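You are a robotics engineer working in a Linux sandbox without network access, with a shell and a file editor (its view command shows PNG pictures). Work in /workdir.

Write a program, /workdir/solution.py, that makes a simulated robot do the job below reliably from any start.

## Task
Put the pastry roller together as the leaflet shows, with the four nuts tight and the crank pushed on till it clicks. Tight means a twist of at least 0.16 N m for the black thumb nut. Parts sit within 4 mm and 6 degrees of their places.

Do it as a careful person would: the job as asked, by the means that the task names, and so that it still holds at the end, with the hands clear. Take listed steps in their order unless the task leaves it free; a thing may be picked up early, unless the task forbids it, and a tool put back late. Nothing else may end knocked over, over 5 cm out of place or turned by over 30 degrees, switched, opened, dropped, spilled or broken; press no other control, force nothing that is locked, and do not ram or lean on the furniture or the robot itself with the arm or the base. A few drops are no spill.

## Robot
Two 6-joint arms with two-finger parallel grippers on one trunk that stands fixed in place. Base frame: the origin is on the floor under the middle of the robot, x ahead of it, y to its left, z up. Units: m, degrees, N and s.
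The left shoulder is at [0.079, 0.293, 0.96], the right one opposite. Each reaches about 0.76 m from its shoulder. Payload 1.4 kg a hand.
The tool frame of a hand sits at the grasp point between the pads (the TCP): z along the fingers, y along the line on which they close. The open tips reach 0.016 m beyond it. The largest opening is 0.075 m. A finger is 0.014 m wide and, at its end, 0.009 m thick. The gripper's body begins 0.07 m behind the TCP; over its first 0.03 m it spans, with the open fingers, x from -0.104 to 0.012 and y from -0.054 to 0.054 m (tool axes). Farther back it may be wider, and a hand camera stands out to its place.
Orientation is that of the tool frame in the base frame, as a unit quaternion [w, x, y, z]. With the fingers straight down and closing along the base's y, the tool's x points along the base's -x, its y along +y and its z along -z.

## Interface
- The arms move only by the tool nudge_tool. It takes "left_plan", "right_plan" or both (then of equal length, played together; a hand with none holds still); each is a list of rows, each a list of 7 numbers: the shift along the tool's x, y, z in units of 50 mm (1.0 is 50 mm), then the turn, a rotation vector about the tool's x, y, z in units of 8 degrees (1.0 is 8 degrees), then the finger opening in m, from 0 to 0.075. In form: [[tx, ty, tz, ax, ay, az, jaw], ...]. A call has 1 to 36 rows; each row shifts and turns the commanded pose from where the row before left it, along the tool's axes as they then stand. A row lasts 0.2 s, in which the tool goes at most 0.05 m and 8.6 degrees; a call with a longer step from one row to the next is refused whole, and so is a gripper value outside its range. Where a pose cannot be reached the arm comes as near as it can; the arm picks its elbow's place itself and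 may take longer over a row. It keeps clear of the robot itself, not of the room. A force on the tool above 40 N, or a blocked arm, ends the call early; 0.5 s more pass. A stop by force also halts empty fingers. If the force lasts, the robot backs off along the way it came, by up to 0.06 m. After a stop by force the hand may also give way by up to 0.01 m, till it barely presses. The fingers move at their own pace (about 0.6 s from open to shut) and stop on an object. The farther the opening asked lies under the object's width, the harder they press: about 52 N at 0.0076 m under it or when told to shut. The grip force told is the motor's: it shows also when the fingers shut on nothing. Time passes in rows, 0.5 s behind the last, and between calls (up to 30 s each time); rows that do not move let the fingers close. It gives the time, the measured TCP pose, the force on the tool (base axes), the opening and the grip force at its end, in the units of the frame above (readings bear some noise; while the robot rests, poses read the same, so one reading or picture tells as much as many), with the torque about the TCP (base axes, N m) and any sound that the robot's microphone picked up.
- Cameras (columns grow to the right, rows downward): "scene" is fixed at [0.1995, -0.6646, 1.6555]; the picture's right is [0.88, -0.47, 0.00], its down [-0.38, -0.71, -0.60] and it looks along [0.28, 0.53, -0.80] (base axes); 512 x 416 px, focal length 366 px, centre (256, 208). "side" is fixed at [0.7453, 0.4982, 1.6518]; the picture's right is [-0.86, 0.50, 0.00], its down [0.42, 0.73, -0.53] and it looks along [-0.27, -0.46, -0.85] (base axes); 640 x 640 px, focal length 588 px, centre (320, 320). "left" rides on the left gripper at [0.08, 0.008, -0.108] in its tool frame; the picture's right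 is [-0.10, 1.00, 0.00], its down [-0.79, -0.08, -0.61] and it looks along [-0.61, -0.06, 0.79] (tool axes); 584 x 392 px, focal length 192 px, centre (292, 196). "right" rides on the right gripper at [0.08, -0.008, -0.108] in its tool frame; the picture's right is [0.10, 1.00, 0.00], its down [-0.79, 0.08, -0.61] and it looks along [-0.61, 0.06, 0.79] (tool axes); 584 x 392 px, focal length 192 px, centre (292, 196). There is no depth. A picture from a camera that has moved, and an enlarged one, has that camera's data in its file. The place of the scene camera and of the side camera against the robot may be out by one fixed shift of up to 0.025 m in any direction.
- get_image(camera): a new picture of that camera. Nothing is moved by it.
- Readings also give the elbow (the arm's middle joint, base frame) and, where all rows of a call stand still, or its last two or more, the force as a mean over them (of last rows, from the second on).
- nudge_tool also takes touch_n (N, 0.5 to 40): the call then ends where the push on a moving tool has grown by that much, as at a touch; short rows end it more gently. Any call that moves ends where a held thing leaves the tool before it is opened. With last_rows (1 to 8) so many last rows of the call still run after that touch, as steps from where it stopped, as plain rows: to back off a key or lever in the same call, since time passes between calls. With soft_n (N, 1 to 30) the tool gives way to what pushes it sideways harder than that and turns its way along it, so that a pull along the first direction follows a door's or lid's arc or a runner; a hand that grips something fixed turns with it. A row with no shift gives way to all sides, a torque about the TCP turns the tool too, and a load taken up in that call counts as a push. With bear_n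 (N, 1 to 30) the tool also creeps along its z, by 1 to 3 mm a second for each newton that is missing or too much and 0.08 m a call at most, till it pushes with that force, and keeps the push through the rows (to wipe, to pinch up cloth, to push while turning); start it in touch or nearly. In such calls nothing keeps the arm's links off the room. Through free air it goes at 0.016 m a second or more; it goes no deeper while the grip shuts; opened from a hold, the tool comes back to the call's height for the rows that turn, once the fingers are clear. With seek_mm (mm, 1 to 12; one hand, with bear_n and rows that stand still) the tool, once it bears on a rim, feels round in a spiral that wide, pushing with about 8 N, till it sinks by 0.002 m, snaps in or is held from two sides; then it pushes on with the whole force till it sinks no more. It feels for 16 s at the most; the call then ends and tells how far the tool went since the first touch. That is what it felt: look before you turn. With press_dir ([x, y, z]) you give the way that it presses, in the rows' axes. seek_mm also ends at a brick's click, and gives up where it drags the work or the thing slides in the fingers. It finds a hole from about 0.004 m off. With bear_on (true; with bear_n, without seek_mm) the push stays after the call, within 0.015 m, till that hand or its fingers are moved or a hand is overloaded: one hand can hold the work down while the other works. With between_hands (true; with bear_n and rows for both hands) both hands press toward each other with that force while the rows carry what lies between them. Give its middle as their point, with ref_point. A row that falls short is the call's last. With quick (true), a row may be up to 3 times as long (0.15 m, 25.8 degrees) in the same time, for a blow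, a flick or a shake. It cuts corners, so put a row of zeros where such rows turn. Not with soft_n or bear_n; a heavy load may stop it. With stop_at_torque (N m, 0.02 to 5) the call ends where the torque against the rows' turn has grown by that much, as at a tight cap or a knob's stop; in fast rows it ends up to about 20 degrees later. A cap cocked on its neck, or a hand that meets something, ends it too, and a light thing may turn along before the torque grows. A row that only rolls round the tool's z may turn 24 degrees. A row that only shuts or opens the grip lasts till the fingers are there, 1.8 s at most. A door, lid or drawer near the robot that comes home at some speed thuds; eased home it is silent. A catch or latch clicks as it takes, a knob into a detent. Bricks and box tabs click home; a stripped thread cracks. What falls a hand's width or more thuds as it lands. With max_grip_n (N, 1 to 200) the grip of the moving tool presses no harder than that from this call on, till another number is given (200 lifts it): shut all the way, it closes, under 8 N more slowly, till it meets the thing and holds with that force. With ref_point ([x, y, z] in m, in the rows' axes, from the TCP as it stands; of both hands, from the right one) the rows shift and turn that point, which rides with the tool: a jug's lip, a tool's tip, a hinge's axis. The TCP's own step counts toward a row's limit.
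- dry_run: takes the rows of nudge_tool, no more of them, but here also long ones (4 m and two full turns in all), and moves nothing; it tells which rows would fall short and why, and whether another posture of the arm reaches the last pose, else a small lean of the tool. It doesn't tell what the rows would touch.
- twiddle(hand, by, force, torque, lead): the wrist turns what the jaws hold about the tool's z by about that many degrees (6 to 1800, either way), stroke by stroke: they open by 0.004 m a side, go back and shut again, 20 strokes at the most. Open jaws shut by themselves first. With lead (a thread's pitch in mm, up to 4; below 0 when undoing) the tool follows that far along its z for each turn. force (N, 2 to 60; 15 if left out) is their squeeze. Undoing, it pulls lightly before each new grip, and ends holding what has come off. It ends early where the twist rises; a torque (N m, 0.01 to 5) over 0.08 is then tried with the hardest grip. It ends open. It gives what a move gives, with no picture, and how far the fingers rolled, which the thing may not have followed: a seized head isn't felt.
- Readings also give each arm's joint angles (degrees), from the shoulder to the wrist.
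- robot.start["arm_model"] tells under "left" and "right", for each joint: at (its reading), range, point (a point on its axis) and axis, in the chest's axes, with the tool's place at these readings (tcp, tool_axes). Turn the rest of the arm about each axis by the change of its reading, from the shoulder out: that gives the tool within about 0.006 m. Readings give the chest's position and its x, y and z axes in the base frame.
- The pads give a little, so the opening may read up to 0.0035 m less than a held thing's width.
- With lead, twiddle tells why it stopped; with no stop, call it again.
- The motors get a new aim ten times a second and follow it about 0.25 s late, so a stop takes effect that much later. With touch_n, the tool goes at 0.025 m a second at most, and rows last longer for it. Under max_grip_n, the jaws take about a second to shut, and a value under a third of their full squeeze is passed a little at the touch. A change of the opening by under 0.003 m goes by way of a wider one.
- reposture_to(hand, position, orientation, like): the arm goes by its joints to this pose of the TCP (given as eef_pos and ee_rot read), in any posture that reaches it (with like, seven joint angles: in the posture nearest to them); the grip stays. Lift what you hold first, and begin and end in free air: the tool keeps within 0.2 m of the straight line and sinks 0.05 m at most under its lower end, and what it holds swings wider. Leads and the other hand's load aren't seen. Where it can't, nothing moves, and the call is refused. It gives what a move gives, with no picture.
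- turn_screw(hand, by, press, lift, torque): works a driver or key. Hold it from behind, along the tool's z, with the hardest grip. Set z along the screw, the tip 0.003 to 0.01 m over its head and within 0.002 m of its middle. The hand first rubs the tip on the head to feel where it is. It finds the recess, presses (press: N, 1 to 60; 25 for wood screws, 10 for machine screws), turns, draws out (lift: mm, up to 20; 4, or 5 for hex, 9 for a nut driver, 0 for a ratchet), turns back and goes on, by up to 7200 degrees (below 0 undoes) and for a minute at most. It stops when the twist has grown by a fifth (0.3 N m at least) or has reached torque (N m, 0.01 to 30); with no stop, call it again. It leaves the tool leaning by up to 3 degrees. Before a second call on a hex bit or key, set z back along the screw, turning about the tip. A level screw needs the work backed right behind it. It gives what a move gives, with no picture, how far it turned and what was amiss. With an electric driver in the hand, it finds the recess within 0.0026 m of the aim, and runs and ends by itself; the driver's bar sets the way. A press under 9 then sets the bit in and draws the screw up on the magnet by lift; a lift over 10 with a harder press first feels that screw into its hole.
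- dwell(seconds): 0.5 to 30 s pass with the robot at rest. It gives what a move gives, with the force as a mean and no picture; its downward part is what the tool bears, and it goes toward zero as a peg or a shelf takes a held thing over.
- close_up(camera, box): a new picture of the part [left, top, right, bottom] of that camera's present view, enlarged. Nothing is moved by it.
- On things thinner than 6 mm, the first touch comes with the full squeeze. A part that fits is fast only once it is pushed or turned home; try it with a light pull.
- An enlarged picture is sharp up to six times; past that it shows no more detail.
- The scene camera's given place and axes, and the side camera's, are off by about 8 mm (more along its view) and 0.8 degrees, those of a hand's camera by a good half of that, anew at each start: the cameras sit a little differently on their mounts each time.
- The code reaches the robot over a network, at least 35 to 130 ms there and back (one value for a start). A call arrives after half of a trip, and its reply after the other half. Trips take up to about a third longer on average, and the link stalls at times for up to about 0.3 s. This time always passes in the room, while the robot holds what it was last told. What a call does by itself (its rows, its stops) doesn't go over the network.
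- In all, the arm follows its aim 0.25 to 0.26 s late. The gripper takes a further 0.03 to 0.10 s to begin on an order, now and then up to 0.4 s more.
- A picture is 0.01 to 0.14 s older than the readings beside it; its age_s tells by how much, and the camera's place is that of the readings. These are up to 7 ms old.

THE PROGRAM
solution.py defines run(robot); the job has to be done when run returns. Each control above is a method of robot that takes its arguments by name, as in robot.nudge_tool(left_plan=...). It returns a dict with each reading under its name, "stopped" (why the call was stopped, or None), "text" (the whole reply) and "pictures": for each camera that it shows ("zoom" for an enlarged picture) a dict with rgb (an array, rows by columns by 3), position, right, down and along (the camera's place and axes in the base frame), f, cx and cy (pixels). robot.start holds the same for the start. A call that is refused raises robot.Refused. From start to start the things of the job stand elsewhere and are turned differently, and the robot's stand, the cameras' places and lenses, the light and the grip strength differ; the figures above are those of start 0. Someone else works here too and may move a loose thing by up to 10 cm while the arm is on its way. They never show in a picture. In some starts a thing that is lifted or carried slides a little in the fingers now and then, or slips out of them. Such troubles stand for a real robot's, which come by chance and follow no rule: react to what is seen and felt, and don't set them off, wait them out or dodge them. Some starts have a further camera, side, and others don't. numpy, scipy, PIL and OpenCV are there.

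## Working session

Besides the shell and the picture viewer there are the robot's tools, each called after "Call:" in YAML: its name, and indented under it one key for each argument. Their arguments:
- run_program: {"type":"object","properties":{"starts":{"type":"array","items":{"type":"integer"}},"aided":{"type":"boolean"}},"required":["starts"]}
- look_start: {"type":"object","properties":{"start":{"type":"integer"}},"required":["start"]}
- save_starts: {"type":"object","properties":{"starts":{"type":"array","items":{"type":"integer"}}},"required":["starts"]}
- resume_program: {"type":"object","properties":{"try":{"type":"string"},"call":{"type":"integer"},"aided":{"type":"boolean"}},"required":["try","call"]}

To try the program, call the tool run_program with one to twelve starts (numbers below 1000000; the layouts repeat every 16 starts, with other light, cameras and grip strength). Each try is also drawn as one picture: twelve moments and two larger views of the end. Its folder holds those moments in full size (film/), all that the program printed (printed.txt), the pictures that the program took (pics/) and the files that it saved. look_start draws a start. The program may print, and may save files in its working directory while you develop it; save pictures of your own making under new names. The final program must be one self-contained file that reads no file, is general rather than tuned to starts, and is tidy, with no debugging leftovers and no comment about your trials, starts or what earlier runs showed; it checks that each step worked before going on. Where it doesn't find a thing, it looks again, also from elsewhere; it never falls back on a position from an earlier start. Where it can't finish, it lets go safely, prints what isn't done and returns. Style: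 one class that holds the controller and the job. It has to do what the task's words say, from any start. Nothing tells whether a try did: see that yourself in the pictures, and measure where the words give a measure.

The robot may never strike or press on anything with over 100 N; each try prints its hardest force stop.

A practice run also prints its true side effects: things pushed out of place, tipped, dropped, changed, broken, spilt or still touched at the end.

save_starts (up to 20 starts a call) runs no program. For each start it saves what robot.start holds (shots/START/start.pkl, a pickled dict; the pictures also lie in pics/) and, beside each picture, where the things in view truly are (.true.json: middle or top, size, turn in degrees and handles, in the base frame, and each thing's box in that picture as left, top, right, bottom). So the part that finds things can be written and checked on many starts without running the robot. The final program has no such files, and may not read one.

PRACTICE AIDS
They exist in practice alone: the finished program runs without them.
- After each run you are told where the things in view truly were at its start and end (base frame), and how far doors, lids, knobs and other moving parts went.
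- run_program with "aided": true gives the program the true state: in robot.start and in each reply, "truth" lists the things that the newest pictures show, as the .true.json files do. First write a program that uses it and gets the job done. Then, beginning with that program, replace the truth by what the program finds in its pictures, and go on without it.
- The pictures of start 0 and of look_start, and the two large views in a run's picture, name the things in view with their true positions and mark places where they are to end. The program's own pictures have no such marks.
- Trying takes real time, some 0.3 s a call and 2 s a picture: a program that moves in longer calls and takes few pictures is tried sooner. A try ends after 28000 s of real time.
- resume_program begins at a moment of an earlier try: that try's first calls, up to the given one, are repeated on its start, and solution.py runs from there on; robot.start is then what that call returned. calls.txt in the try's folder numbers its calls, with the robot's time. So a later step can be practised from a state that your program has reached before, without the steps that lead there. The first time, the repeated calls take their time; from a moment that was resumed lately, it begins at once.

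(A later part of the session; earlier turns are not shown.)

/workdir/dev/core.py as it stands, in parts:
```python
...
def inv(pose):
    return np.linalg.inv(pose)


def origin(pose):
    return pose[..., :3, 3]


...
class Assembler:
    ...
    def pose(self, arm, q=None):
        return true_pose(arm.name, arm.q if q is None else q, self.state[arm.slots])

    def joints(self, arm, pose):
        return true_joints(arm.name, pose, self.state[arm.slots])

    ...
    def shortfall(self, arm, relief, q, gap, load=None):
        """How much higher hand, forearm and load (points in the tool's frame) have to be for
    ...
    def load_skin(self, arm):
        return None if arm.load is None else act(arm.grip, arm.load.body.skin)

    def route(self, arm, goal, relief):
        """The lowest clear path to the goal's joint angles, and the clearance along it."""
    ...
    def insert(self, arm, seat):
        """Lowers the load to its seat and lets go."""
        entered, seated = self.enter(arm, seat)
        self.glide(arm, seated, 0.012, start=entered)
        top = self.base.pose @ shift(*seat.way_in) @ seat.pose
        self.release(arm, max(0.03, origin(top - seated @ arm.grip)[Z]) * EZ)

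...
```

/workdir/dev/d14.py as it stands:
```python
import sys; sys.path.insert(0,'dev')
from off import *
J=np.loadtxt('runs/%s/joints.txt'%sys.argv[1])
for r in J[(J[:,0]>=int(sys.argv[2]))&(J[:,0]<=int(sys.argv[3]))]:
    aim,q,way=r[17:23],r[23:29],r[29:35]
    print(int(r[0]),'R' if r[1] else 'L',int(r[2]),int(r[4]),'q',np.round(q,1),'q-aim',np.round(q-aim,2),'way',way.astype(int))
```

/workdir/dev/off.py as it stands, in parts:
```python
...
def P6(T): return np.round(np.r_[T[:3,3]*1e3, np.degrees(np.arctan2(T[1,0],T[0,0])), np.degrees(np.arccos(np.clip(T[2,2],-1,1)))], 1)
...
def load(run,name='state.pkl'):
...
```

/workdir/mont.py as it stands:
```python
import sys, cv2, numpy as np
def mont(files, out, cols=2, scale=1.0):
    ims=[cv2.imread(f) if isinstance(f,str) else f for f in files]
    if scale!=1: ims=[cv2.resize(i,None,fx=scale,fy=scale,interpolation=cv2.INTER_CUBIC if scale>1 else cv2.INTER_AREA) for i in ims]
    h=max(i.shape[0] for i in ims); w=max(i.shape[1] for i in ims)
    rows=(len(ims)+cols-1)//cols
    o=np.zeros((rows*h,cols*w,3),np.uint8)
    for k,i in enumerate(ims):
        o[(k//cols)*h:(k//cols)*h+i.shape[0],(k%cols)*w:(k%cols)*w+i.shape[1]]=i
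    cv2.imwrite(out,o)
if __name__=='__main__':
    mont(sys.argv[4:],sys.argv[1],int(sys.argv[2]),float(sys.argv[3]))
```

```bash
cd /workdir; sed -n 275,375p src/d_ctl.py; sed -n 1,5p runs/051_start105/calls.txt; sed -n 776,790p runs/051_start105/calls.txt | cut -c1-200; python3 dev/d14.py 051_start105 774 784
```

```text
    def travel(self, arm, goal, relief=None):
        """Takes the arm to the goal's joint angles, the other one being out of the way."""
        for other in self.arms:
            if other is not arm and np.abs(other.q - self.rest_joints(other)).max() > 12:
                self.drive(other, self.rest_joints(other), self.relief())
        return self.drive(arm, goal, self.relief() if relief is None else relief)

    def drive(self, arm, goal, relief):
        path, grades = self.route(arm, goal, relief)
        if path is None:
            return False
        strides = norm(np.diff(origin(self.pose(arm, path)), axis=0), axis=1)
        braking = 0.01 + 0.3 * (strides.sum() - np.r_[0, np.cumsum(strides)])
        if not self.follow(arm, path, np.minimum(PACES[grades], braking), rest=1):
            return False
        if arm.load is None:
            arm.aim = (arm.aim + arm.q + self.lag(arm, arm.q)) / 2
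        return True

    @staticmethod
    def rest_joints(arm):
        return np.array([50 * SIDE[arm.name], -10, 112, 74, 0, 0])

    # -------------------------------------------------------------------------------- pictures

    def expose(self, arm, box):
        """The data of a new picture, and the camera's place on the hand by the last readings."""
        reply = (self.robot.get_image(camera=arm.name) if box is None else
                 self.robot.close_up(camera=arm.name, box=[float(b) for b in box]))
        data = next(iter(reply["pictures"].values()))
        camera = shift(*data["position"])
        camera[:3, :3] = np.c_[data["right"], data["down"], data["along"]]
        return data, twist(untwist(inv(forward(arm.name, arm.q)[0]) @ camera))

    def photo(self, arm, box=None):
        """A picture of the arm's camera, enlarged to the box if one is given; it is taken anew
        if the arm still sways."""
        data, mount = self.expose(arm, box)
        if arm.mount is None:
            arm.mount = arm.nominal = mount
            arm.f, arm.size = data["f"], np.shape(data["rgb"])[1::-1]
        for _ in range(3):
            if apart(mount, arm.nominal)[0] > 2.5 * MM:
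                self.read(self.robot.dwell(seconds=1.5))
                data, mount = self.expose(arm, box)
        rgb = np.asarray(data["rgb"])
        return self.register(Record(
            arm=arm, q=arm.q, gap=arm.gap, rgb=rgb, f=data["f"], white=arm.white, colours=None,
            centre=np.array([data["cx"], data["cy"]]) - 0.5,
            smooth=cv2.GaussianBlur(rgb.astype(np.float32), (0, 0), 0.7)))

    def register(self, picture):
        """Places a picture by the present calibration."""
        picture.tool = self.pose(picture.arm, picture.q)
        picture.pose = picture.tool @ picture.arm.mount
        picture.blocks = np.concatenate([planes_at(PALM, picture.tool)[:2]] + [
            planes_at(FINGER, picture.tool @ finger) for finger in finger_poses(picture.gap)]
            + [TRUNK.planes[:1]])
        return picture

    def photo_of(self, arm, points, border=0.02):
        """A picture enlarged to just show the points with a border around them."""
        size = np.array(arm.size)
        camera = Record(pose=self.pose(arm) @ arm.mount, f=arm.f, centre=size / 2)
        padded = points[:, None] + border * np.r_[AXES, -AXES]
        pixels = project(camera, padded.reshape(-1, 3)).clip(0, size)
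        half = size / 2 * np.clip((np.ptp(pixels, axis=0) / size).max(), 1 / 6, 1)
        middle = np.clip((pixels.min(0) + pixels.max(0)) / 2, half, size - half)
        return self.photo(arm, np.r_[middle - half, middle + half] if half[0] < 0.48 * size[0] else None)

    def viewpoints(self, arm, target, distance, relief):
        """Yields joint angles from which the camera looks down on the target, best first."""
        yaw, pitch, roll, farther = grid(np.arange(-120, 121, 15), np.arange(-40, 51, 7.5),
                                         (-30, -20, -10, 0, 10, 20, 30), (1, 1.2))
        sight = np.array([-0.19, 0, 0.98])
        tools = (shift(*target) @ hanging(yaw, pitch, roll)
                 @ shift(*(-origin(arm.mount) - np.outer(farther * distance, sight)).T))
        q = self.joints(arm, tools)
        slant = np.degrees(np.arccos(-tools[:, 2, :3] @ sight))
        cost = (0.7 * np.abs(slant - 15) + 0.2 * np.abs(yaw) + 0.2 * np.abs(roll) + 40 * farther
                + 0.05 * np.abs(q - arm.q).max(1)
                + 50 * hidden(TRUNK.planes[:1], target - 0.025 * EX, origin(tools @ arm.mount)))
        usable = np.flatnonzero(slack(q) > 3)
        for k in usable[np.argsort(cost[usable])][:400]:
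            if self.clearance(arm, relief, q[k], max(arm.gap, arm.jaw), self.load_skin(arm)) > 3:
                yield q[k], cost[k]

    def look_at(self, arm, target, distance, unlike=()):
        """Brings the camera over the target, in a posture unlike the given ones."""
        relief = self.relief()
        views = self.viewpoints(arm, target, distance, relief)
        if len(unlike):
            views = sorted(views, key=lambda view: view[1] - min(
                min(50, norm((view[0] - q) * [1, 1, 1, 1, 1, 0.5])) for q in unlike))
        return any(self.travel(arm, q, relief) for (q, _), _ in zip(views, range(4)))

    # ----------------------------------------------------------------------------- calibration

    def calibrate_mount(self, arm):
        """Finds the camera's place on the hand from the fingers, and its colour cast."""
        picture = self.photo(arm, (146, 150, 438, 346))
1 1.1 s nudge_tool
2 1.1 s get_image
3 5.6 s nudge_tool
4 8.2 s nudge_tool
5 8.3 s close_up
776 1783.0 s nudge_tool
777 1783.1 s close_up
778 1790.5 s nudge_tool
779 1790.6 s close_up
780 1790.9 s close_up
781 1793.9 s dwell
782 1794.0 s close_up
783 1796.9 s dwell
784 1803.3 s nudge_tool
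785 1803.4 s get_image
786 1804.0 s close_up
787 1806.8 s nudge_tool
788 1806.9 s get_image
789 1810.3 s nudge_tool
790 1810.4 s close_up
774 R 1 3 q [-19.6  30.3 100.9  33.4  -4.5  -4.7] q-aim [ 0.29 -0.76 -0.48  0.31  0.35  0.22] way [-1  1  1 -1 -1 -1]
775 R 1 4 q [-19.7  30.5 100.9  33.4  -4.7  -4.7] q-aim [ 0.19 -0.56 -0.48  0.31  0.15  0.22] way [-1  1  1 -1 -1 -1]
776 R 1 5 q [-19.4  26.9  96.5  41.9  -4.6  -4.4] q-aim [ 0.15  1.05  1.03 -0.41 -0.22 -0.16] way [ 1 -1 -1  1  1  1]
778 R 1 28 q [ 7.  28.2 93.7 58.7 11.8 98.3] q-aim [-0.13 -0.14 -0.23  0.18 -0.24 -0.14] way [ 1  1  1 -1  1  1]
784 R 1 27 q [12.  -5.  96.1 76.7 -0.2 15. ] q-aim [-0.15  0.84  0.15 -0.18  0.28  0.13] way [ 1 -1  1 -1 -1 -1]
```

```bash
cd /workdir; ls runs/051_start105 | grep -E "o07[5-9]|o08|\.png|txt"; ls runs/051_start105/film
```

```text
calls.txt
film.png
joints.txt
log.txt
o0751_sight.jpg
o0757_hand.jpg
o0759_hand.jpg
o0762_hand.jpg
o0769_seat.jpg
o0772_sight.jpg
o0777_hand.jpg
o0779_hand.jpg
o0780_base.jpg
o0782_base.jpg
printed.txt
shots.txt
00_0s.png
01_45s.png
02_102s.png
03_219s.png
04_315s.png
05_451s.png
06_706s.png
07_971s.png
08_1205s.png
09_1419s.png
10_1757s.png
11_1996s.png
```

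```bash
cd /workdir; R=runs/051_start105; python3 mont.py /tmp/m.jpg 3 0.9 $R/o0769_seat.jpg $R/o0772_sight.jpg $R/o0777_hand.jpg $R/o0779_hand.jpg $R/o0780_base.jpg $R/o0782_base.jpg; ls $R/../051_start105/pics 2>/dev/null | sed -n 1,3p; ls $R/pics | grep -E "^(77[0-9]|78[0-9]|79[0-9])" | grep png
```

```text
000_left.json
000_left.png
000_right.json
```

View /tmp/m.jpg

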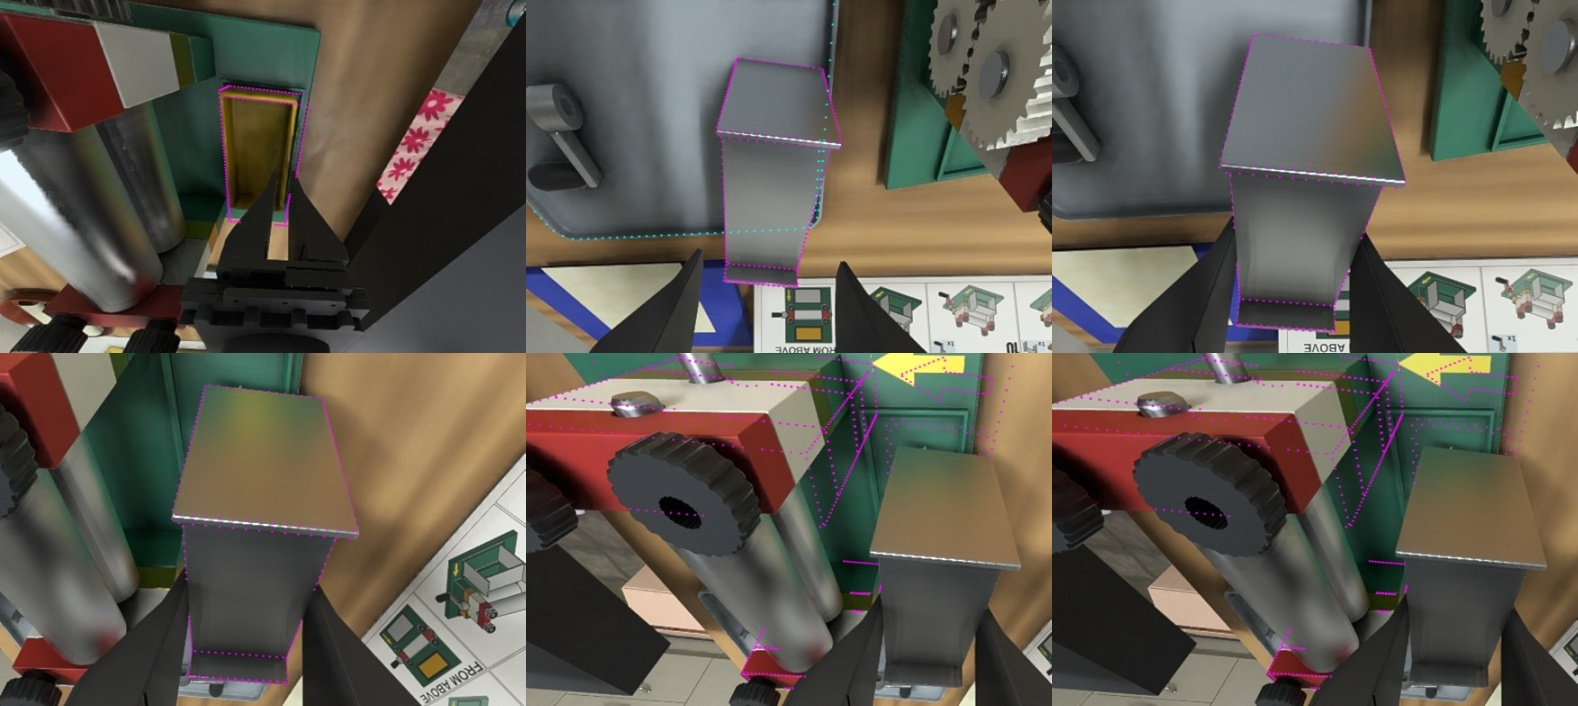

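```bash
cd /workdir; cat dev/off.py; cat dev/d21.py; cat runs/051_start105/printed.txt | head -30; grep -n "108" -r runs/051_start108/printed.txt | head; dev/L 051_start108 0 2000 | grep -E "STOPPED.*force|SETBACK|FAILED" | head -20
```

```text
import sys,pickle,glob,time; sys.path[:0]=['dev','.']
from core import *
import core
from mont import mont
np.set_printoptions(linewidth=200,suppress=True,precision=2)
def S6(x): return np.round(np.r_[x[:3]*1e3, x[3:]], 1)
def P6(T): return np.round(np.r_[T[:3,3]*1e3, np.degrees(np.arctan2(T[1,0],T[0,0])), np.degrees(np.arccos(np.clip(T[2,2],-1,1)))], 1)
class Fake:
    def __init__(s): s.start=pickle.load(open('shots/0/start.pkl','rb'))
def load(run,name='state.pkl'):
    d=pickle.load(open(f'runs/{run}/{name}','rb')); s=Assembler(Fake()); s.state,s.doubt=d['state'],d['doubt']
    s.things=[Record(**{'home':t['seat'] is not None,'misses':0,'regrasps':0,'astray':False,'missing':False,**t},body=SHAPES[t['kind']]) for t in d['things']]
    for t in s.things:
        if t.seat is not None: t.seat=min([x for x in LEAFLET if x.kind==t.kind],key=lambda x:norm(origin(x.pose-t.seat))).pose
    if s.things: s.base=s.things[0]
    s.arms=[Record(**{'mishaps':[],**a}) for a in d['arms']]
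    for a in s.arms: a.load=None if a.load is None else s.things[a.load]
    for a in s.arms:
        if not hasattr(a,'f'): a.f=[x['f'] for x in d['shots'] if x['arm']==a.name][0]; a.size=(584,392)
    s.far=d.get('far',.62); s.level=d.get('level')
    s.d=d; s.run=run; return s
def surveyed(run):
    s=load(run); s.things=[Record(**t,body=SHAPES[t['kind']]) for t in pickle.load(open(f'runs/{run}/things.pkl','rb'))]; s.base=s.things[0]; s.surveyed=True
    for t in sorted([t for t in s.things if t.kind=='short roller'],key=lambda t:t.pose[0,3])[:1]: t.kind='long roller'; t.body=SHAPES[t.kind]
    s.map_level_ground([pic(s,n) for n in s.d['survey']]); return s
def pic(s,n,asis=False):
    sh=[x for x in s.d['shots'] if x['n']==n][0]; fs=sorted([f for f in glob.glob(f'runs/{s.run}/pics/*.png') if '/000_' not in f],key=lambda f:int(f.split('/')[-1].split('_')[0])); fs=fs[-len(open(f'runs/{s.run}/shots.txt').readlines()):] if glob.glob(f'runs/{s.run}/shots.txt') else fs; rgb=cv2.imread(fs[[int(l) for l in open(f'runs/{s.run}/shots.txt')].index(n) if glob.glob(f'runs/{s.run}/shots.txt') else [x['n'] for x in s.d['shots']].index(n)])[:,:,::-1].copy()
    arm=[a for a in s.arms if a.name==sh['arm']][0]
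    p=Record(arm=arm,q=sh['q'],gap=sh['gap'],rgb=rgb,f=sh['f'],white=arm.white,centre=sh['centre'],colours=None,smooth=cv2.GaussianBlur(rgb.astype(np.float32),(0,0),.7),truth=sh['truth'],n=n)
    s.register(p)
    if asis: p.blocks=p.blocks@p.tool@inv(sh['tool']); p.pose,p.tool=sh['pose'],sh['tool']
    return p
def overlay(picture,items,scale=1,im=None):
    if im is None: im=cv2.resize(picture.rgb[:,:,::-1],None,fx=scale,fy=scale,interpolation=cv2.INTER_CUBIC)
    for body,pose,col,*bl in items:
        pts=act(pose,outline(body,pose,picture)[0]); pts=pts[in_view(picture,pts,*bl)]
        for u in (project(picture,pts)+.5)*scale-.5: cv2.circle(im,(int(u[0]*16),int(u[1]*16)),8,col,-1,cv2.LINE_AA,4)
    return im
import sys; sys.path.insert(0,'dev')
from off import *
import re
for run,pk in [a.split(':') for a in sys.argv[1:]]:
    s=load(run,pk); n=int(pk[4:-4])
    line=[l for l in open(f'runs/{run}/log.txt') if l.startswith('[%d '%n) and 'drive failed' in l][-1]
    name=line.split()[4]; arm=[a for a in s.arms if a.name==name][0]
    q0,goal=[np.array(x.split(),float) for x in re.findall(r'\[([^\]]*)\]',line)[1:]]
    relief=s.relief(); gap=max(arm.gap,arm.jaw); ld=s.load_skin(arm)
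    print(run,pk,name,arm.load and arm.load.kind,'start',s.shortfall(arm,relief,arm.q,gap,ld)*1e3,'goal',s.shortfall(arm,relief,goal,gap,ld)*1e3,'noload',s.shortfall(arm,relief,arm.q,gap)*1e3,s.shortfall(arm,relief,goal,gap)*1e3, 'route',s.route(arm,goal,relief)[0] is not None, P6(s.pose(arm)),P6(s.pose(arm,goal)))
[65] the nut is not where it was
[783] the base is not where it was
[800] the base was not found
[817] the base was not found
[834] the base was not found
[851] the base was not found
[868] the base was not found
[885] the base was not found
Stopped because the base was not found. Not done: 1 x feed table, 1 x crank
[626 1412] STOPPED nudge_tool stopped in row 7 (left hand): the force on the tool passed its limit at 40 N (the readings are from after the stop); the commanded pose is n
```

```bash
cd /workdir; export OMP_NUM_THREADS=1; cat > dev/d27.py <<'E'
import sys; sys.path.insert(0,'dev')
from off import *
run,pk,n=sys.argv[1],sys.argv[2],int(sys.argv[3])
s=load(run,pk)
J=np.array([[float(x) for x in l.split()] for l in open(f'runs/{run}/joints.txt')]); row=J[J[:,0]==n][0]
arm=s.arms[int(row[1])]; q0,q1=row[11:17],row[23:29]; arm.q=q0
relief=s.relief(); print('load',arm.load and arm.load.kind,'gap',arm.gap)
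path,grades=s.route(arm,q1,relief)
B=inv(s.base.pose)
for q,g in zip(path,grades):
    T=s.pose(arm,q); print(g,q,'tool',P6(B@T),'cam',origin(B@T@arm.mount)*1e3,'short',s.shortfall(arm,relief,q,arm.gap,s.load_skin(arm))*1e3,s.shortfall(arm,relief,q,arm.gap)*1e3)
print(P6(s.base.pose), origin(arm.mount)*1e3)
E
python3 dev/d27.py 051_start105 back783.pkl 778; dev/L 051_start108 600 640 settle | cut -c1-180; python3 dev/d14.py 051_start108 620 630
```

```text
load feed table gap 0.0529
3 [-19.4  26.9  96.5  41.9  -4.6  -4.4] tool [-175.   -61.2  127.8   75.8  165.4] cam [-158.03   48.13  212.33] short [-15.85 -12.35  -5.35   6.65] [-83.98 -80.48 -73.48 -61.48]
4 [-19.4   26.14  95.01  44.15  -4.6   -4.4 ] tool [-175.1  -61.1  138.8   75.8  165.3] cam [-158.07   48.24  223.3 ] short [-26.84 -23.34 -16.34  -4.34] [-94.97 -91.47 -84.47 -72.47]
4 [-19.4   25.46  93.41  46.42  -4.6   -4.4 ] tool [-175.1  -60.9  149.8   75.8  165.3] cam [-158.12   48.36  234.27] short [-37.83 -34.33 -27.33 -15.33] [-105.95 -102.45  -95.45  -83.45]
4 [-19.4   24.88  91.7   48.72  -4.6   -4.4 ] tool [-175.2  -60.8  160.8   75.8  165.3] cam [-158.16   48.48  245.24] short [-48.81 -45.31 -38.31 -26.31] [-116.93 -113.43 -106.43  -94.43]
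4 [-19.4   24.38  89.87  51.05  -4.6   -4.4 ] tool [-175.2  -60.7  171.7   75.8  165.3] cam [-158.2    48.59  256.21] short [-59.79 -56.29 -49.29 -37.29] [-127.9 -124.4 -117.4 -105.4]
4 [-19.4   23.98  87.92  53.4   -4.6   -4.4 ] tool [-175.2  -60.6  182.7   75.8  165.3] cam [-158.24   48.71  267.18] short [-70.76 -67.26 -60.26 -48.26] [-138.87 -135.37 -128.37 -116.37]
4 [-19.4   23.68  85.84  55.78  -4.6   -4.4 ] tool [-175.3  -60.5  193.7   75.8  165.3] cam [-158.28   48.83  278.15] short [-81.74 -78.24 -71.24 -59.24] [-149.85 -146.35 -139.35 -127.35]
4 [-19.4   23.48  83.62  58.19  -4.6   -4.4 ] tool [-175.3  -60.4  204.7   75.8  165.3] cam [-158.32   48.94  289.11] short [-92.71 -89.21 -82.21 -70.21] [-160.81 -157.31 -150.31 -138.31]
4 [-19.4   23.39  81.27  60.65  -4.6   -4.4 ] tool [-175.4  -60.3  215.6   75.8  165.3] cam [-158.36   49.06  300.07] short [-103.67 -100.17  -93.17  -81.17] [-171.78 -168.28 -161.28 -149.28]
4 [-19.4   23.41  78.75  63.14  -4.6   -4.4 ] tool [-175.4  -60.2  226.6   75.8  165.3] cam [-158.41   49.17  311.04] short [-114.63 -111.13 -104.13  -92.13] [-182.74 -179.24 -172.24 -160.24]
4 [-19.4   23.54  76.07  65.69  -4.6   -4.4 ] tool [-175.5  -60.   237.5   75.8  165.3] cam [-158.45   49.28  322.  ] short [-125.59 -122.09 -115.09 -103.09] [-193.7 -190.2 -183.2 -171.2]
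4 [-19.4  23.8  73.2  68.3  -4.6  -4.4] tool [-175.5  -59.9  248.5   75.8  165.3] cam [-158.49   49.39  332.95] short [-136.54 -133.04 -126.04 -114.04] [-204.65 -201.15 -194.15 -182.15]
4 [-19.4   24.19  70.12  70.99  -4.6   -4.4 ] tool [-175.5  -59.8  259.4   75.8  165.3] cam [-158.54   49.49  343.91] short [-147.49 -143.99 -136.99 -124.99] [-215.6 -212.1 -205.1 -193.1]
4 [-19.4   24.74  66.79  73.77  -4.6   -4.4 ] tool [-175.6  -59.7  270.4   75.8  165.3] cam [-158.59   49.59  354.87] short [-158.43 -154.93 -147.93 -135.93] [-226.55 -223.05 -216.05 -204.05]
4 [-19.4   25.46  63.18  76.66  -4.6   -4.4 ] tool [-175.6  -59.6  281.3   75.8  165.3] cam [-158.64   49.68  365.82] short [-169.37 -165.87 -158.87 -146.87] [-237.49 -233.99 -226.99 -214.99]
4 [-18.49  25.53  63.07  77.22  -4.03  -0.86] tool [-168.1  -60.2  281.3   73.1  165.9] cam [-146.82   47.46  366.83] short [-168.55 -165.05 -158.05 -146.05] [-237.23 -233.73 -226.73 -214.73]
4 [-17.58  25.61  62.97  77.78  -3.47   2.68] tool [-160.6  -60.9  281.2   70.4  166.5] cam [-135.07   45.03  367.85] short [-167.81 -164.31 -157.31  -38.88] [-237.04 -233.54 -226.54 -176.31]
4 [-16.67  25.68  62.86  78.34  -2.9    6.22] tool [-153.3  -61.5  281.2   67.6  167.1] cam [-123.41   42.4   368.85] short [-167.15 -163.65  -51.51  -21.3 ] [-236.92 -222.15 -189.57 -166.49]
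4 [-15.76  25.75  62.76  78.9   -2.34   9.77] tool [-145.9  -62.2  281.2   64.9  167.6] cam [-111.84   39.58  369.83] short [-166.56 -163.06  -51.9   -21.68] [-201.25 -197.75 -190.51 -166.85]
4 [-14.85  25.82  62.65  79.47  -1.77  13.31] tool [-138.7  -62.8  281.2   62.3  168.1] cam [-100.39   36.57  370.76] short [-166.06  -59.4   -34.18  -21.94] [-202.09 -198.59 -191.34 -166.83]
4 [-13.94  25.89  62.55  80.03  -1.21  16.85] tool [-131.6  -63.5  281.2   59.6  168.6] cam [-89.07  33.37 371.63] short [-45.26 -41.64 -34.52 -22.25] [-202.83 -199.33 -192.33 -167.06]
4 [-13.03  25.96  62.44  80.59  -0.64  20.39] tool [-124.5  -64.2  281.2   56.9  169. ] cam [-77.88  30.   372.44] short [-45.43 -41.93 -34.68 -22.39] [-203.73 -200.23 -192.72 -160.26]
4 [-12.12  26.03  62.34  81.15  -0.08  23.93] tool [-117.5  -64.9  281.2   54.3  169.4] cam [-66.84  26.45 373.16] short [-45.69 -42.06 -34.92 -22.66] [-206.07 -202.57 -193.55 -160.13]
4 [-11.21  26.11  62.23  81.71   0.49  27.47] tool [-110.7  -65.6  281.2   51.6  169.7] cam [-55.97  22.74 373.8 ] short [-45.89 -42.27 -35.15 -22.82] [-206.75 -201.3  -194.3  -160.01]
4 [-10.3   26.18  62.12  82.27   1.06  31.01] tool [-103.9  -66.3  281.2   49.   170. ] cam [-45.28  18.88 374.34] short [-46.06 -42.46 -35.36 -23.16] [-209.23 -203.83 -194.94 -159.93]
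4 [-9.39 26.25 62.02 82.84  1.62 34.56] tool [-97.3 -67.  281.2  46.3 170.3] cam [-34.77  14.88 374.77] short [-46.22 -42.63 -35.45 -23.45] [-225.81 -220.74 -172.24 -148.31]
4 [-8.48 26.32 61.91 83.4   2.19 38.1 ] tool [-90.7 -67.8 281.2  43.7 170.4] cam [-24.47  10.75 375.09] short [-52.15 -42.85 -35.69 -23.69] [-226.14 -215.2  -172.13 -104.73]
4 [-7.57 26.39 61.8  83.96  2.75 41.64] tool [-84.3 -68.5 281.2  41.1 170.6] cam [-14.38   6.49 375.3 ] short [-64.36 -60.86 -35.86 -23.86] [-195.03 -179.25 -151.22  -87.04]
4 [-6.66 26.47 61.7  84.52  3.32 45.18] tool [-78.  -69.2 281.1  38.5 170.6] cam [ -4.51   2.11 375.38] short [-66.03 -62.53 -35.98 -23.98] [-182.82 -162.98 -116.91  -87.14]
4 [-5.74 26.54 61.59 85.09  3.88 48.72] tool [-71.8 -69.9 281.1  35.9 170.6] cam [  5.13  -2.36 375.34] short [-66.07 -62.57 -55.57 -24.02] [-162.01 -135.83  -99.21  -87.21]
4 [-4.83 26.61 61.48 85.65  4.45 52.26] tool [-65.7 -70.7 281.   33.2 170.5] cam [ 14.53  -6.92 375.18] short [-66.04 -62.54 -55.54 -29.84] [-127.8  -106.3   -99.24  -87.24]
4 [-3.92 26.68 61.37 86.21  5.01 55.8 ] tool [-59.8 -71.4 280.9  30.6 170.4] cam [ 23.67 -11.56 374.9 ] short [-65.93 -62.43 -55.4  -43.26] [-109.84 -106.34  -99.26  -87.26]
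4 [-3.01 26.76 61.27 86.78  5.58 59.34] tool [-54.  -72.  280.9  28.  170.2] cam [ 32.56 -16.26 374.5 ] short [-66.02 -62.25 -55.25 -42.99] [-109.87 -106.37  -99.25  -87.25]
4 [-2.1  26.83 61.16 87.    6.14 62.89] tool [-48.5 -74.1 280.8  25.4 169.7] cam [ 41.1  -21.89 373.62] short [-127.65  -61.92  -54.68  -42.54] [-127.65 -106.15  -99.15  -87.05]
4 [-1.19 26.9  61.05 87.    6.71 66.43] tool [-43.1 -77.1 280.7  22.7 169.2] cam [ 49.36 -28.14 372.48] short [-159.32 -139.54  -53.88  -41.88] [-159.32 -139.54  -98.77  -86.74]
4 [-0.28 26.97 60.94 87.    7.28 69.97] tool [-37.7 -80.1 280.6  20.  168.7] cam [ 57.38 -34.45 371.36] short [-165.42 -159.36 -101.13  -41.09] [-173.33 -159.36 -101.13  -86.39]
4 [ 0.63 27.05 60.83 87.    7.84 73.51] tool [-32.5 -83.1 280.5  17.3 168.2] cam [ 65.15 -40.8  370.28] short [-165.6  -162.1  -142.61  -40.33] [-185.28 -172.22 -142.61  -85.99]
4 [ 1.54 27.12 60.72 87.    8.41 77.05] tool [-27.3 -86.  280.5  14.6 167.6] cam [ 72.68 -47.17 369.24] short [-165.78 -162.28 -153.12  -88.58] [-190.05 -179.94 -153.12  -88.58]
4 [ 2.45 27.19 60.61 87.    8.97 80.59] tool [-22.1 -89.  280.5  11.8 167.1] cam [ 79.95 -53.56 368.28] short [-165.95 -162.45 -155.45  -98.54] [-203.33 -184.08 -155.84  -98.54]
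4 [ 3.36 27.27 60.5  87.    9.54 84.13] tool [-17.1 -91.8 280.6   9.1 166.6] cam [ 86.98 -59.95 367.39] short [-166.13 -162.63 -155.63 -118.92] [-210.27 -185.32 -162.98 -118.92]
4 [ 4.27 27.34 60.39 87.   10.1  87.68] tool [-12.1 -94.7 280.7   6.3 166. ] cam [ 93.74 -66.33 366.59] short [-166.31 -162.81 -155.81 -127.55] [-225.58 -191.44 -165.95 -127.55]
4 [ 5.18 27.42 60.28 87.   10.67 91.22] tool [ -7.1 -97.5 280.9   3.5 165.5] cam [100.25 -72.68 365.89] short [-166.5  -163.   -156.   -133.56] [-232.1  -192.8  -167.37 -133.56]
4 [ 6.09 27.49 60.17 87.   11.23 94.76] tool [  -2.3 -100.3  281.1    0.7  165. ] cam [106.5  -79.   365.32] short [-166.69 -163.19 -156.19 -144.19] [-217.69 -194.05 -170.04 -145.7 ]
4 [ 7.   27.56 60.06 87.   11.8  98.3 ] tool [   2.5 -103.   281.4   -2.1  164.4] cam [112.49 -85.26 364.87] short [-166.9 -163.4 -156.4 -144.4] [-200.47 -192.27 -169.76 -145.45]
4 [ 7.   26.77 63.76 87.   11.8  98.3 ] tool [  1.7 -91.1 269.8  -1.3 165. ] cam [111.94 -77.46 353.61] short [-156.52 -153.02 -146.02  -99.92] [-185.54 -167.92 -154.14 -123.75]
3 [ 7.   26.16 67.14 87.   11.8  98.3 ] tool [  0.8 -79.6 258.7  -0.6 165.1] cam [111.41 -70.   342.75] short [-146.89 -143.39 -136.39    3.61] [-162.93 -154.3  -139.61  -83.79]
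3 [ 7.   25.71 70.27 84.62 11.8  98.3 ] tool [  0.8 -78.5 248.   -0.5 165.1] cam [111.4  -69.3  332.05] short [-136.34 -132.84  -15.84   14.16] [-152.49 -143.85 -129.14  -73.26]
3 [ 7.   25.4  73.17 82.03 11.8  98.3 ] tool [  0.8 -78.6 237.3  -0.5 165.1] cam [111.44 -69.4  321.34] short [-125.63 -122.13   -5.13   24.87] [-141.78 -133.14 -118.44  -62.55]
2 [ 7.   25.22 75.87 79.51 11.8  98.3 ] tool [  0.9 -78.7 226.6  -0.5 165.1] cam [111.49 -69.5  310.63] short [-114.93 -111.43    5.57   35.57] [-131.07 -122.43 -107.73  -51.84]
2 [ 7.   25.16 78.4  77.04 11.8  98.3 ] tool [  0.9 -78.8 215.9  -0.5 165.1] cam [111.53 -69.61 299.92] short [-104.21 -100.71   16.29   46.29] [-120.36 -111.72  -97.01  -41.13]
2 [ 7.   25.2  80.77 74.63 11.8  98.3 ] tool [  1.  -78.9 205.2  -0.5 165.1] cam [111.58 -69.72 289.21] short [-93.5 -90.   27.   57. ] [-109.64 -101.01  -86.3   -30.42]
2 [ 7.   25.35 82.99 72.26 11.8  98.3 ] tool [  1.  -79.  194.5  -0.5 165.1] cam [111.62 -69.83 278.49] short [-82.78 -79.28  37.72  67.72] [-98.93 -90.29 -75.58 -19.7 ]
2 [ 7.   25.6  85.08 69.92 11.8  98.3 ] tool [  1.1 -79.1 183.8  -0.5 165.1] cam [111.67 -69.94 267.77] short [-72.06 -68.56  48.44  78.44] [-88.21 -79.57 -64.86  -8.98]
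2 [ 7.   25.94 87.04 67.62 11.8  98.3 ] tool [  1.1 -79.3 173.   -0.5 165.1] cam [111.71 -70.06 257.05] short [-61.34 -57.84  59.16  89.16] [-77.49 -68.85 -54.14   1.74]
2 [ 7.   26.37 88.88 65.35 11.8  98.3 ] tool [  1.2 -79.4 162.3  -0.5 165.1] cam [111.76 -70.17 246.32] short [-50.62 -47.12  69.88  99.88] [-66.77 -58.13 -43.42  12.46]
3 [ 7.   26.9  90.6  63.11 11.8  98.3 ] tool [  1.2 -79.5 151.6  -0.5 165.1] cam [111.81 -70.28 235.59] short [-39.89 -36.39 -13.39 110.61] [-56.04 -47.4  -32.7   23.19]
3 [ 7.   27.51 92.2  60.89 11.8  98.3 ] tool [  1.3 -79.6 140.9  -0.5 165.1] cam [111.85 -70.39 224.86] short [-29.17 -25.67 -18.67 121.33] [-45.32 -36.68 -21.97  33.91]
3 [ 7.  28.2 93.7 58.7 11.8 98.3] tool [  1.3 -79.7 130.1  -0.5 165.1] cam [111.9  -70.51 214.13] short [-18.44 -14.94  -7.94 132.06] [-34.59 -25.95 -11.24  44.64]
[ 360.3 -252.8  743.    92.9    0. ] [  85.18   -9.98 -109.63]
[601 1368] glide True off [1.7 -1.6 -6.2 2.1 0.6 -0.2] F [-0.2, 0.6, -1.4]
[602 1368] base left pic 602 score 0.47 share 0.64 innov [0.3 0.4 0.8 0.1 0.1 -0.1] -> [313.04 -59.3 740. 81.27] 
[602 1368] SEATED nut [-0.6 0.4 -0.1 0.1 0.1 -0. ] merits [0.59 0.54]
[602 1368] DUMP 13
[602 1368] STEP 13 nut
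[605 1379] sight nut pic 605 merit 0.49 score 0.70 share 1.00 moved [2.2 -0.6 1.5 0.3 -0.3 -0. ] 
[605 1379] PICK nut left cost 14.9 skew 0 gap 48 tool [217.1 426.4 767.1 -75. 149.4] grip [1.2 -4.3 24.8]
[608 1384] shut 26.6
[610 1386] inspect nut pic 610 merit 0.76 score 0.84 share 1.00 gap 26.6 moved [-0.4 -0. -0.3 0.2 -0.2 -0.1] 
[612 1394] inspect nut pic 612 merit 0.81 score 0.81 share 1.00 gap 26.6 moved [-0. 0.1 -0. -0. 0.7 -0. ] 
[613 1394] base left pic 613 score 0.44 share 0.42 innov [-1.2 -0.1 -0.8 -0.1 0.2 0. ] -> [313.12 -59.4 740.1 81.26] 
[614 1396] glide True off [2.4 -2. 9.6 0.8 -0.4 -0.7] F [2.1, -3.9, 1.3]
[615 1397] glide True off [0.1 2.5 -7.6 -0.8 0.2 0.4] F [1.5, -3.0, 1.5]
[618 1398] inspect nut pic 618 merit 0.82 score 0.82 share 1.00 gap 26.6 moved [0.1 0. -0.1 -0. -0.1 0. ] 
[619 1398] base left pic 619 score 0.43 share 0.43 innov [-1.3 -0.1 0.2 -0.1 0.2 -0. ] -> [313.14 -59.54 740.13 81.24] 
[622 1401] inspect nut pic 622 merit 0.83 score 0.83 share 1.00 gap 26.6 moved [-0.1 0. 0.1 -0.1 0.1 0. ] 
[623 1401] base left pic 623 score 0.43 share 0.43 innov [-1.1 -0.2 0.3 -0.1 0.2 0. ] -> [313.18 -59.59 740.19 81.22] 
[624 1403] glide True off [0.2 -0. 5.6 -0.1 -0.1 0.3] F [1.5, -4.2, 2.7]
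[626 1412] STOPPED nudge_tool stopped in row 7 (left hand): the force on the tool passed its limit at 40 N (the readings are from after the stop); the commanded pose is n
[626 1412] glide False off [4. -5.3 -15.8 -1.1 0.5 -5.9] F [-6.3, 7.7, -0.4]
[627 1413] glide True off [3.7 -4.2 -2.1 -1.7 0.2 -5. ] F [3.6, -3.2, 5.2]
[627 1413] release nut [-73.9 -32.2 142.4 44.2 0.8]
[629 1416] glide True off [-0.4 -0.9 -7.3 -1. -0.2 0.9] F [2.0, -2.9, 0.7]
[630 1416] base left pic 630 score 0.39 share 0.28 innov [-2.8 -4.3 4.1 0.2 -0. -0.4] -> [314.59 -60.36 740.35 81.08] 
[630 1416] SEATED nut [-2.8 0.9 4.1 -0.3 -0.9 0. ] merits [0.6 0.57]
[634 1434] base right pic 634 score 0.51 share 0.63 innov [-3.4 2.5 1.4 -0.1 0.2 1.3] -> [314.1 -60.63 740.14 81.48] 
[637 1438] shut 26.4
[638 1445] stroke 70 (70, False) T [0.08, 0.18, 0.03] F [2.5, -0.5, -0.4] gap 26.4
620 L 1 1 q [-65.2  54.5  38.3  76.2 -28.  -74.5] q-aim [-0.04  0.42  1.61 -0.86 -0.02  0.15] way [-1 -1 -1  1  1  1]
621 L 1 1 q [-65.2  54.5  38.4  75.9 -28.  -74.6] q-aim [-0.04 -1.25  2.32 -1.23 -0.02  0.53] way [-1  1 -1  1  1 -1]
624 L 1 5 q [-65.2  54.1  41.5  73.2 -28.2 -74.6] q-aim [-0.04  0.8  -0.71  0.94  0.4   0.75] way [-1 -1  1 -1 -1 -1]
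625 L 1 32 q [-53.8  56.8  36.8  77.1  31.3  79.1] q-aim [-0.16 -0.3  -0.54  0.12 -0.3  -0.86] way [ 1  1 -1  1  1  1]
626 L 0 7 q [-54.   60.4  29.7  80.   30.8  73.6] q-aim [0. 0. 0. 0. 0. 0.] way [0 0 0 0 0 0]
627 L 1 3 q [-53.9  57.2  36.   76.1  31.   74.2] q-aim [ 0.1  -0.7  -0.65  1.1   0.2   0.6 ] way [ 0 -1  1 -1  0  0]
628 L 1 2 q [-53.9  57.1  36.4  76.   31.   74.9] q-aim [ 0.1  -0.8  -0.25  1.    0.2   1.3 ] way [ 0 -1  1 -1  0  0]
629 L 1 3 q [-54.   57.   31.4  79.8  30.9  75.1] q-aim [0.   0.2  0.11 0.73 0.1  1.5 ] way [ 0 -1 -1  1  0  0]
```

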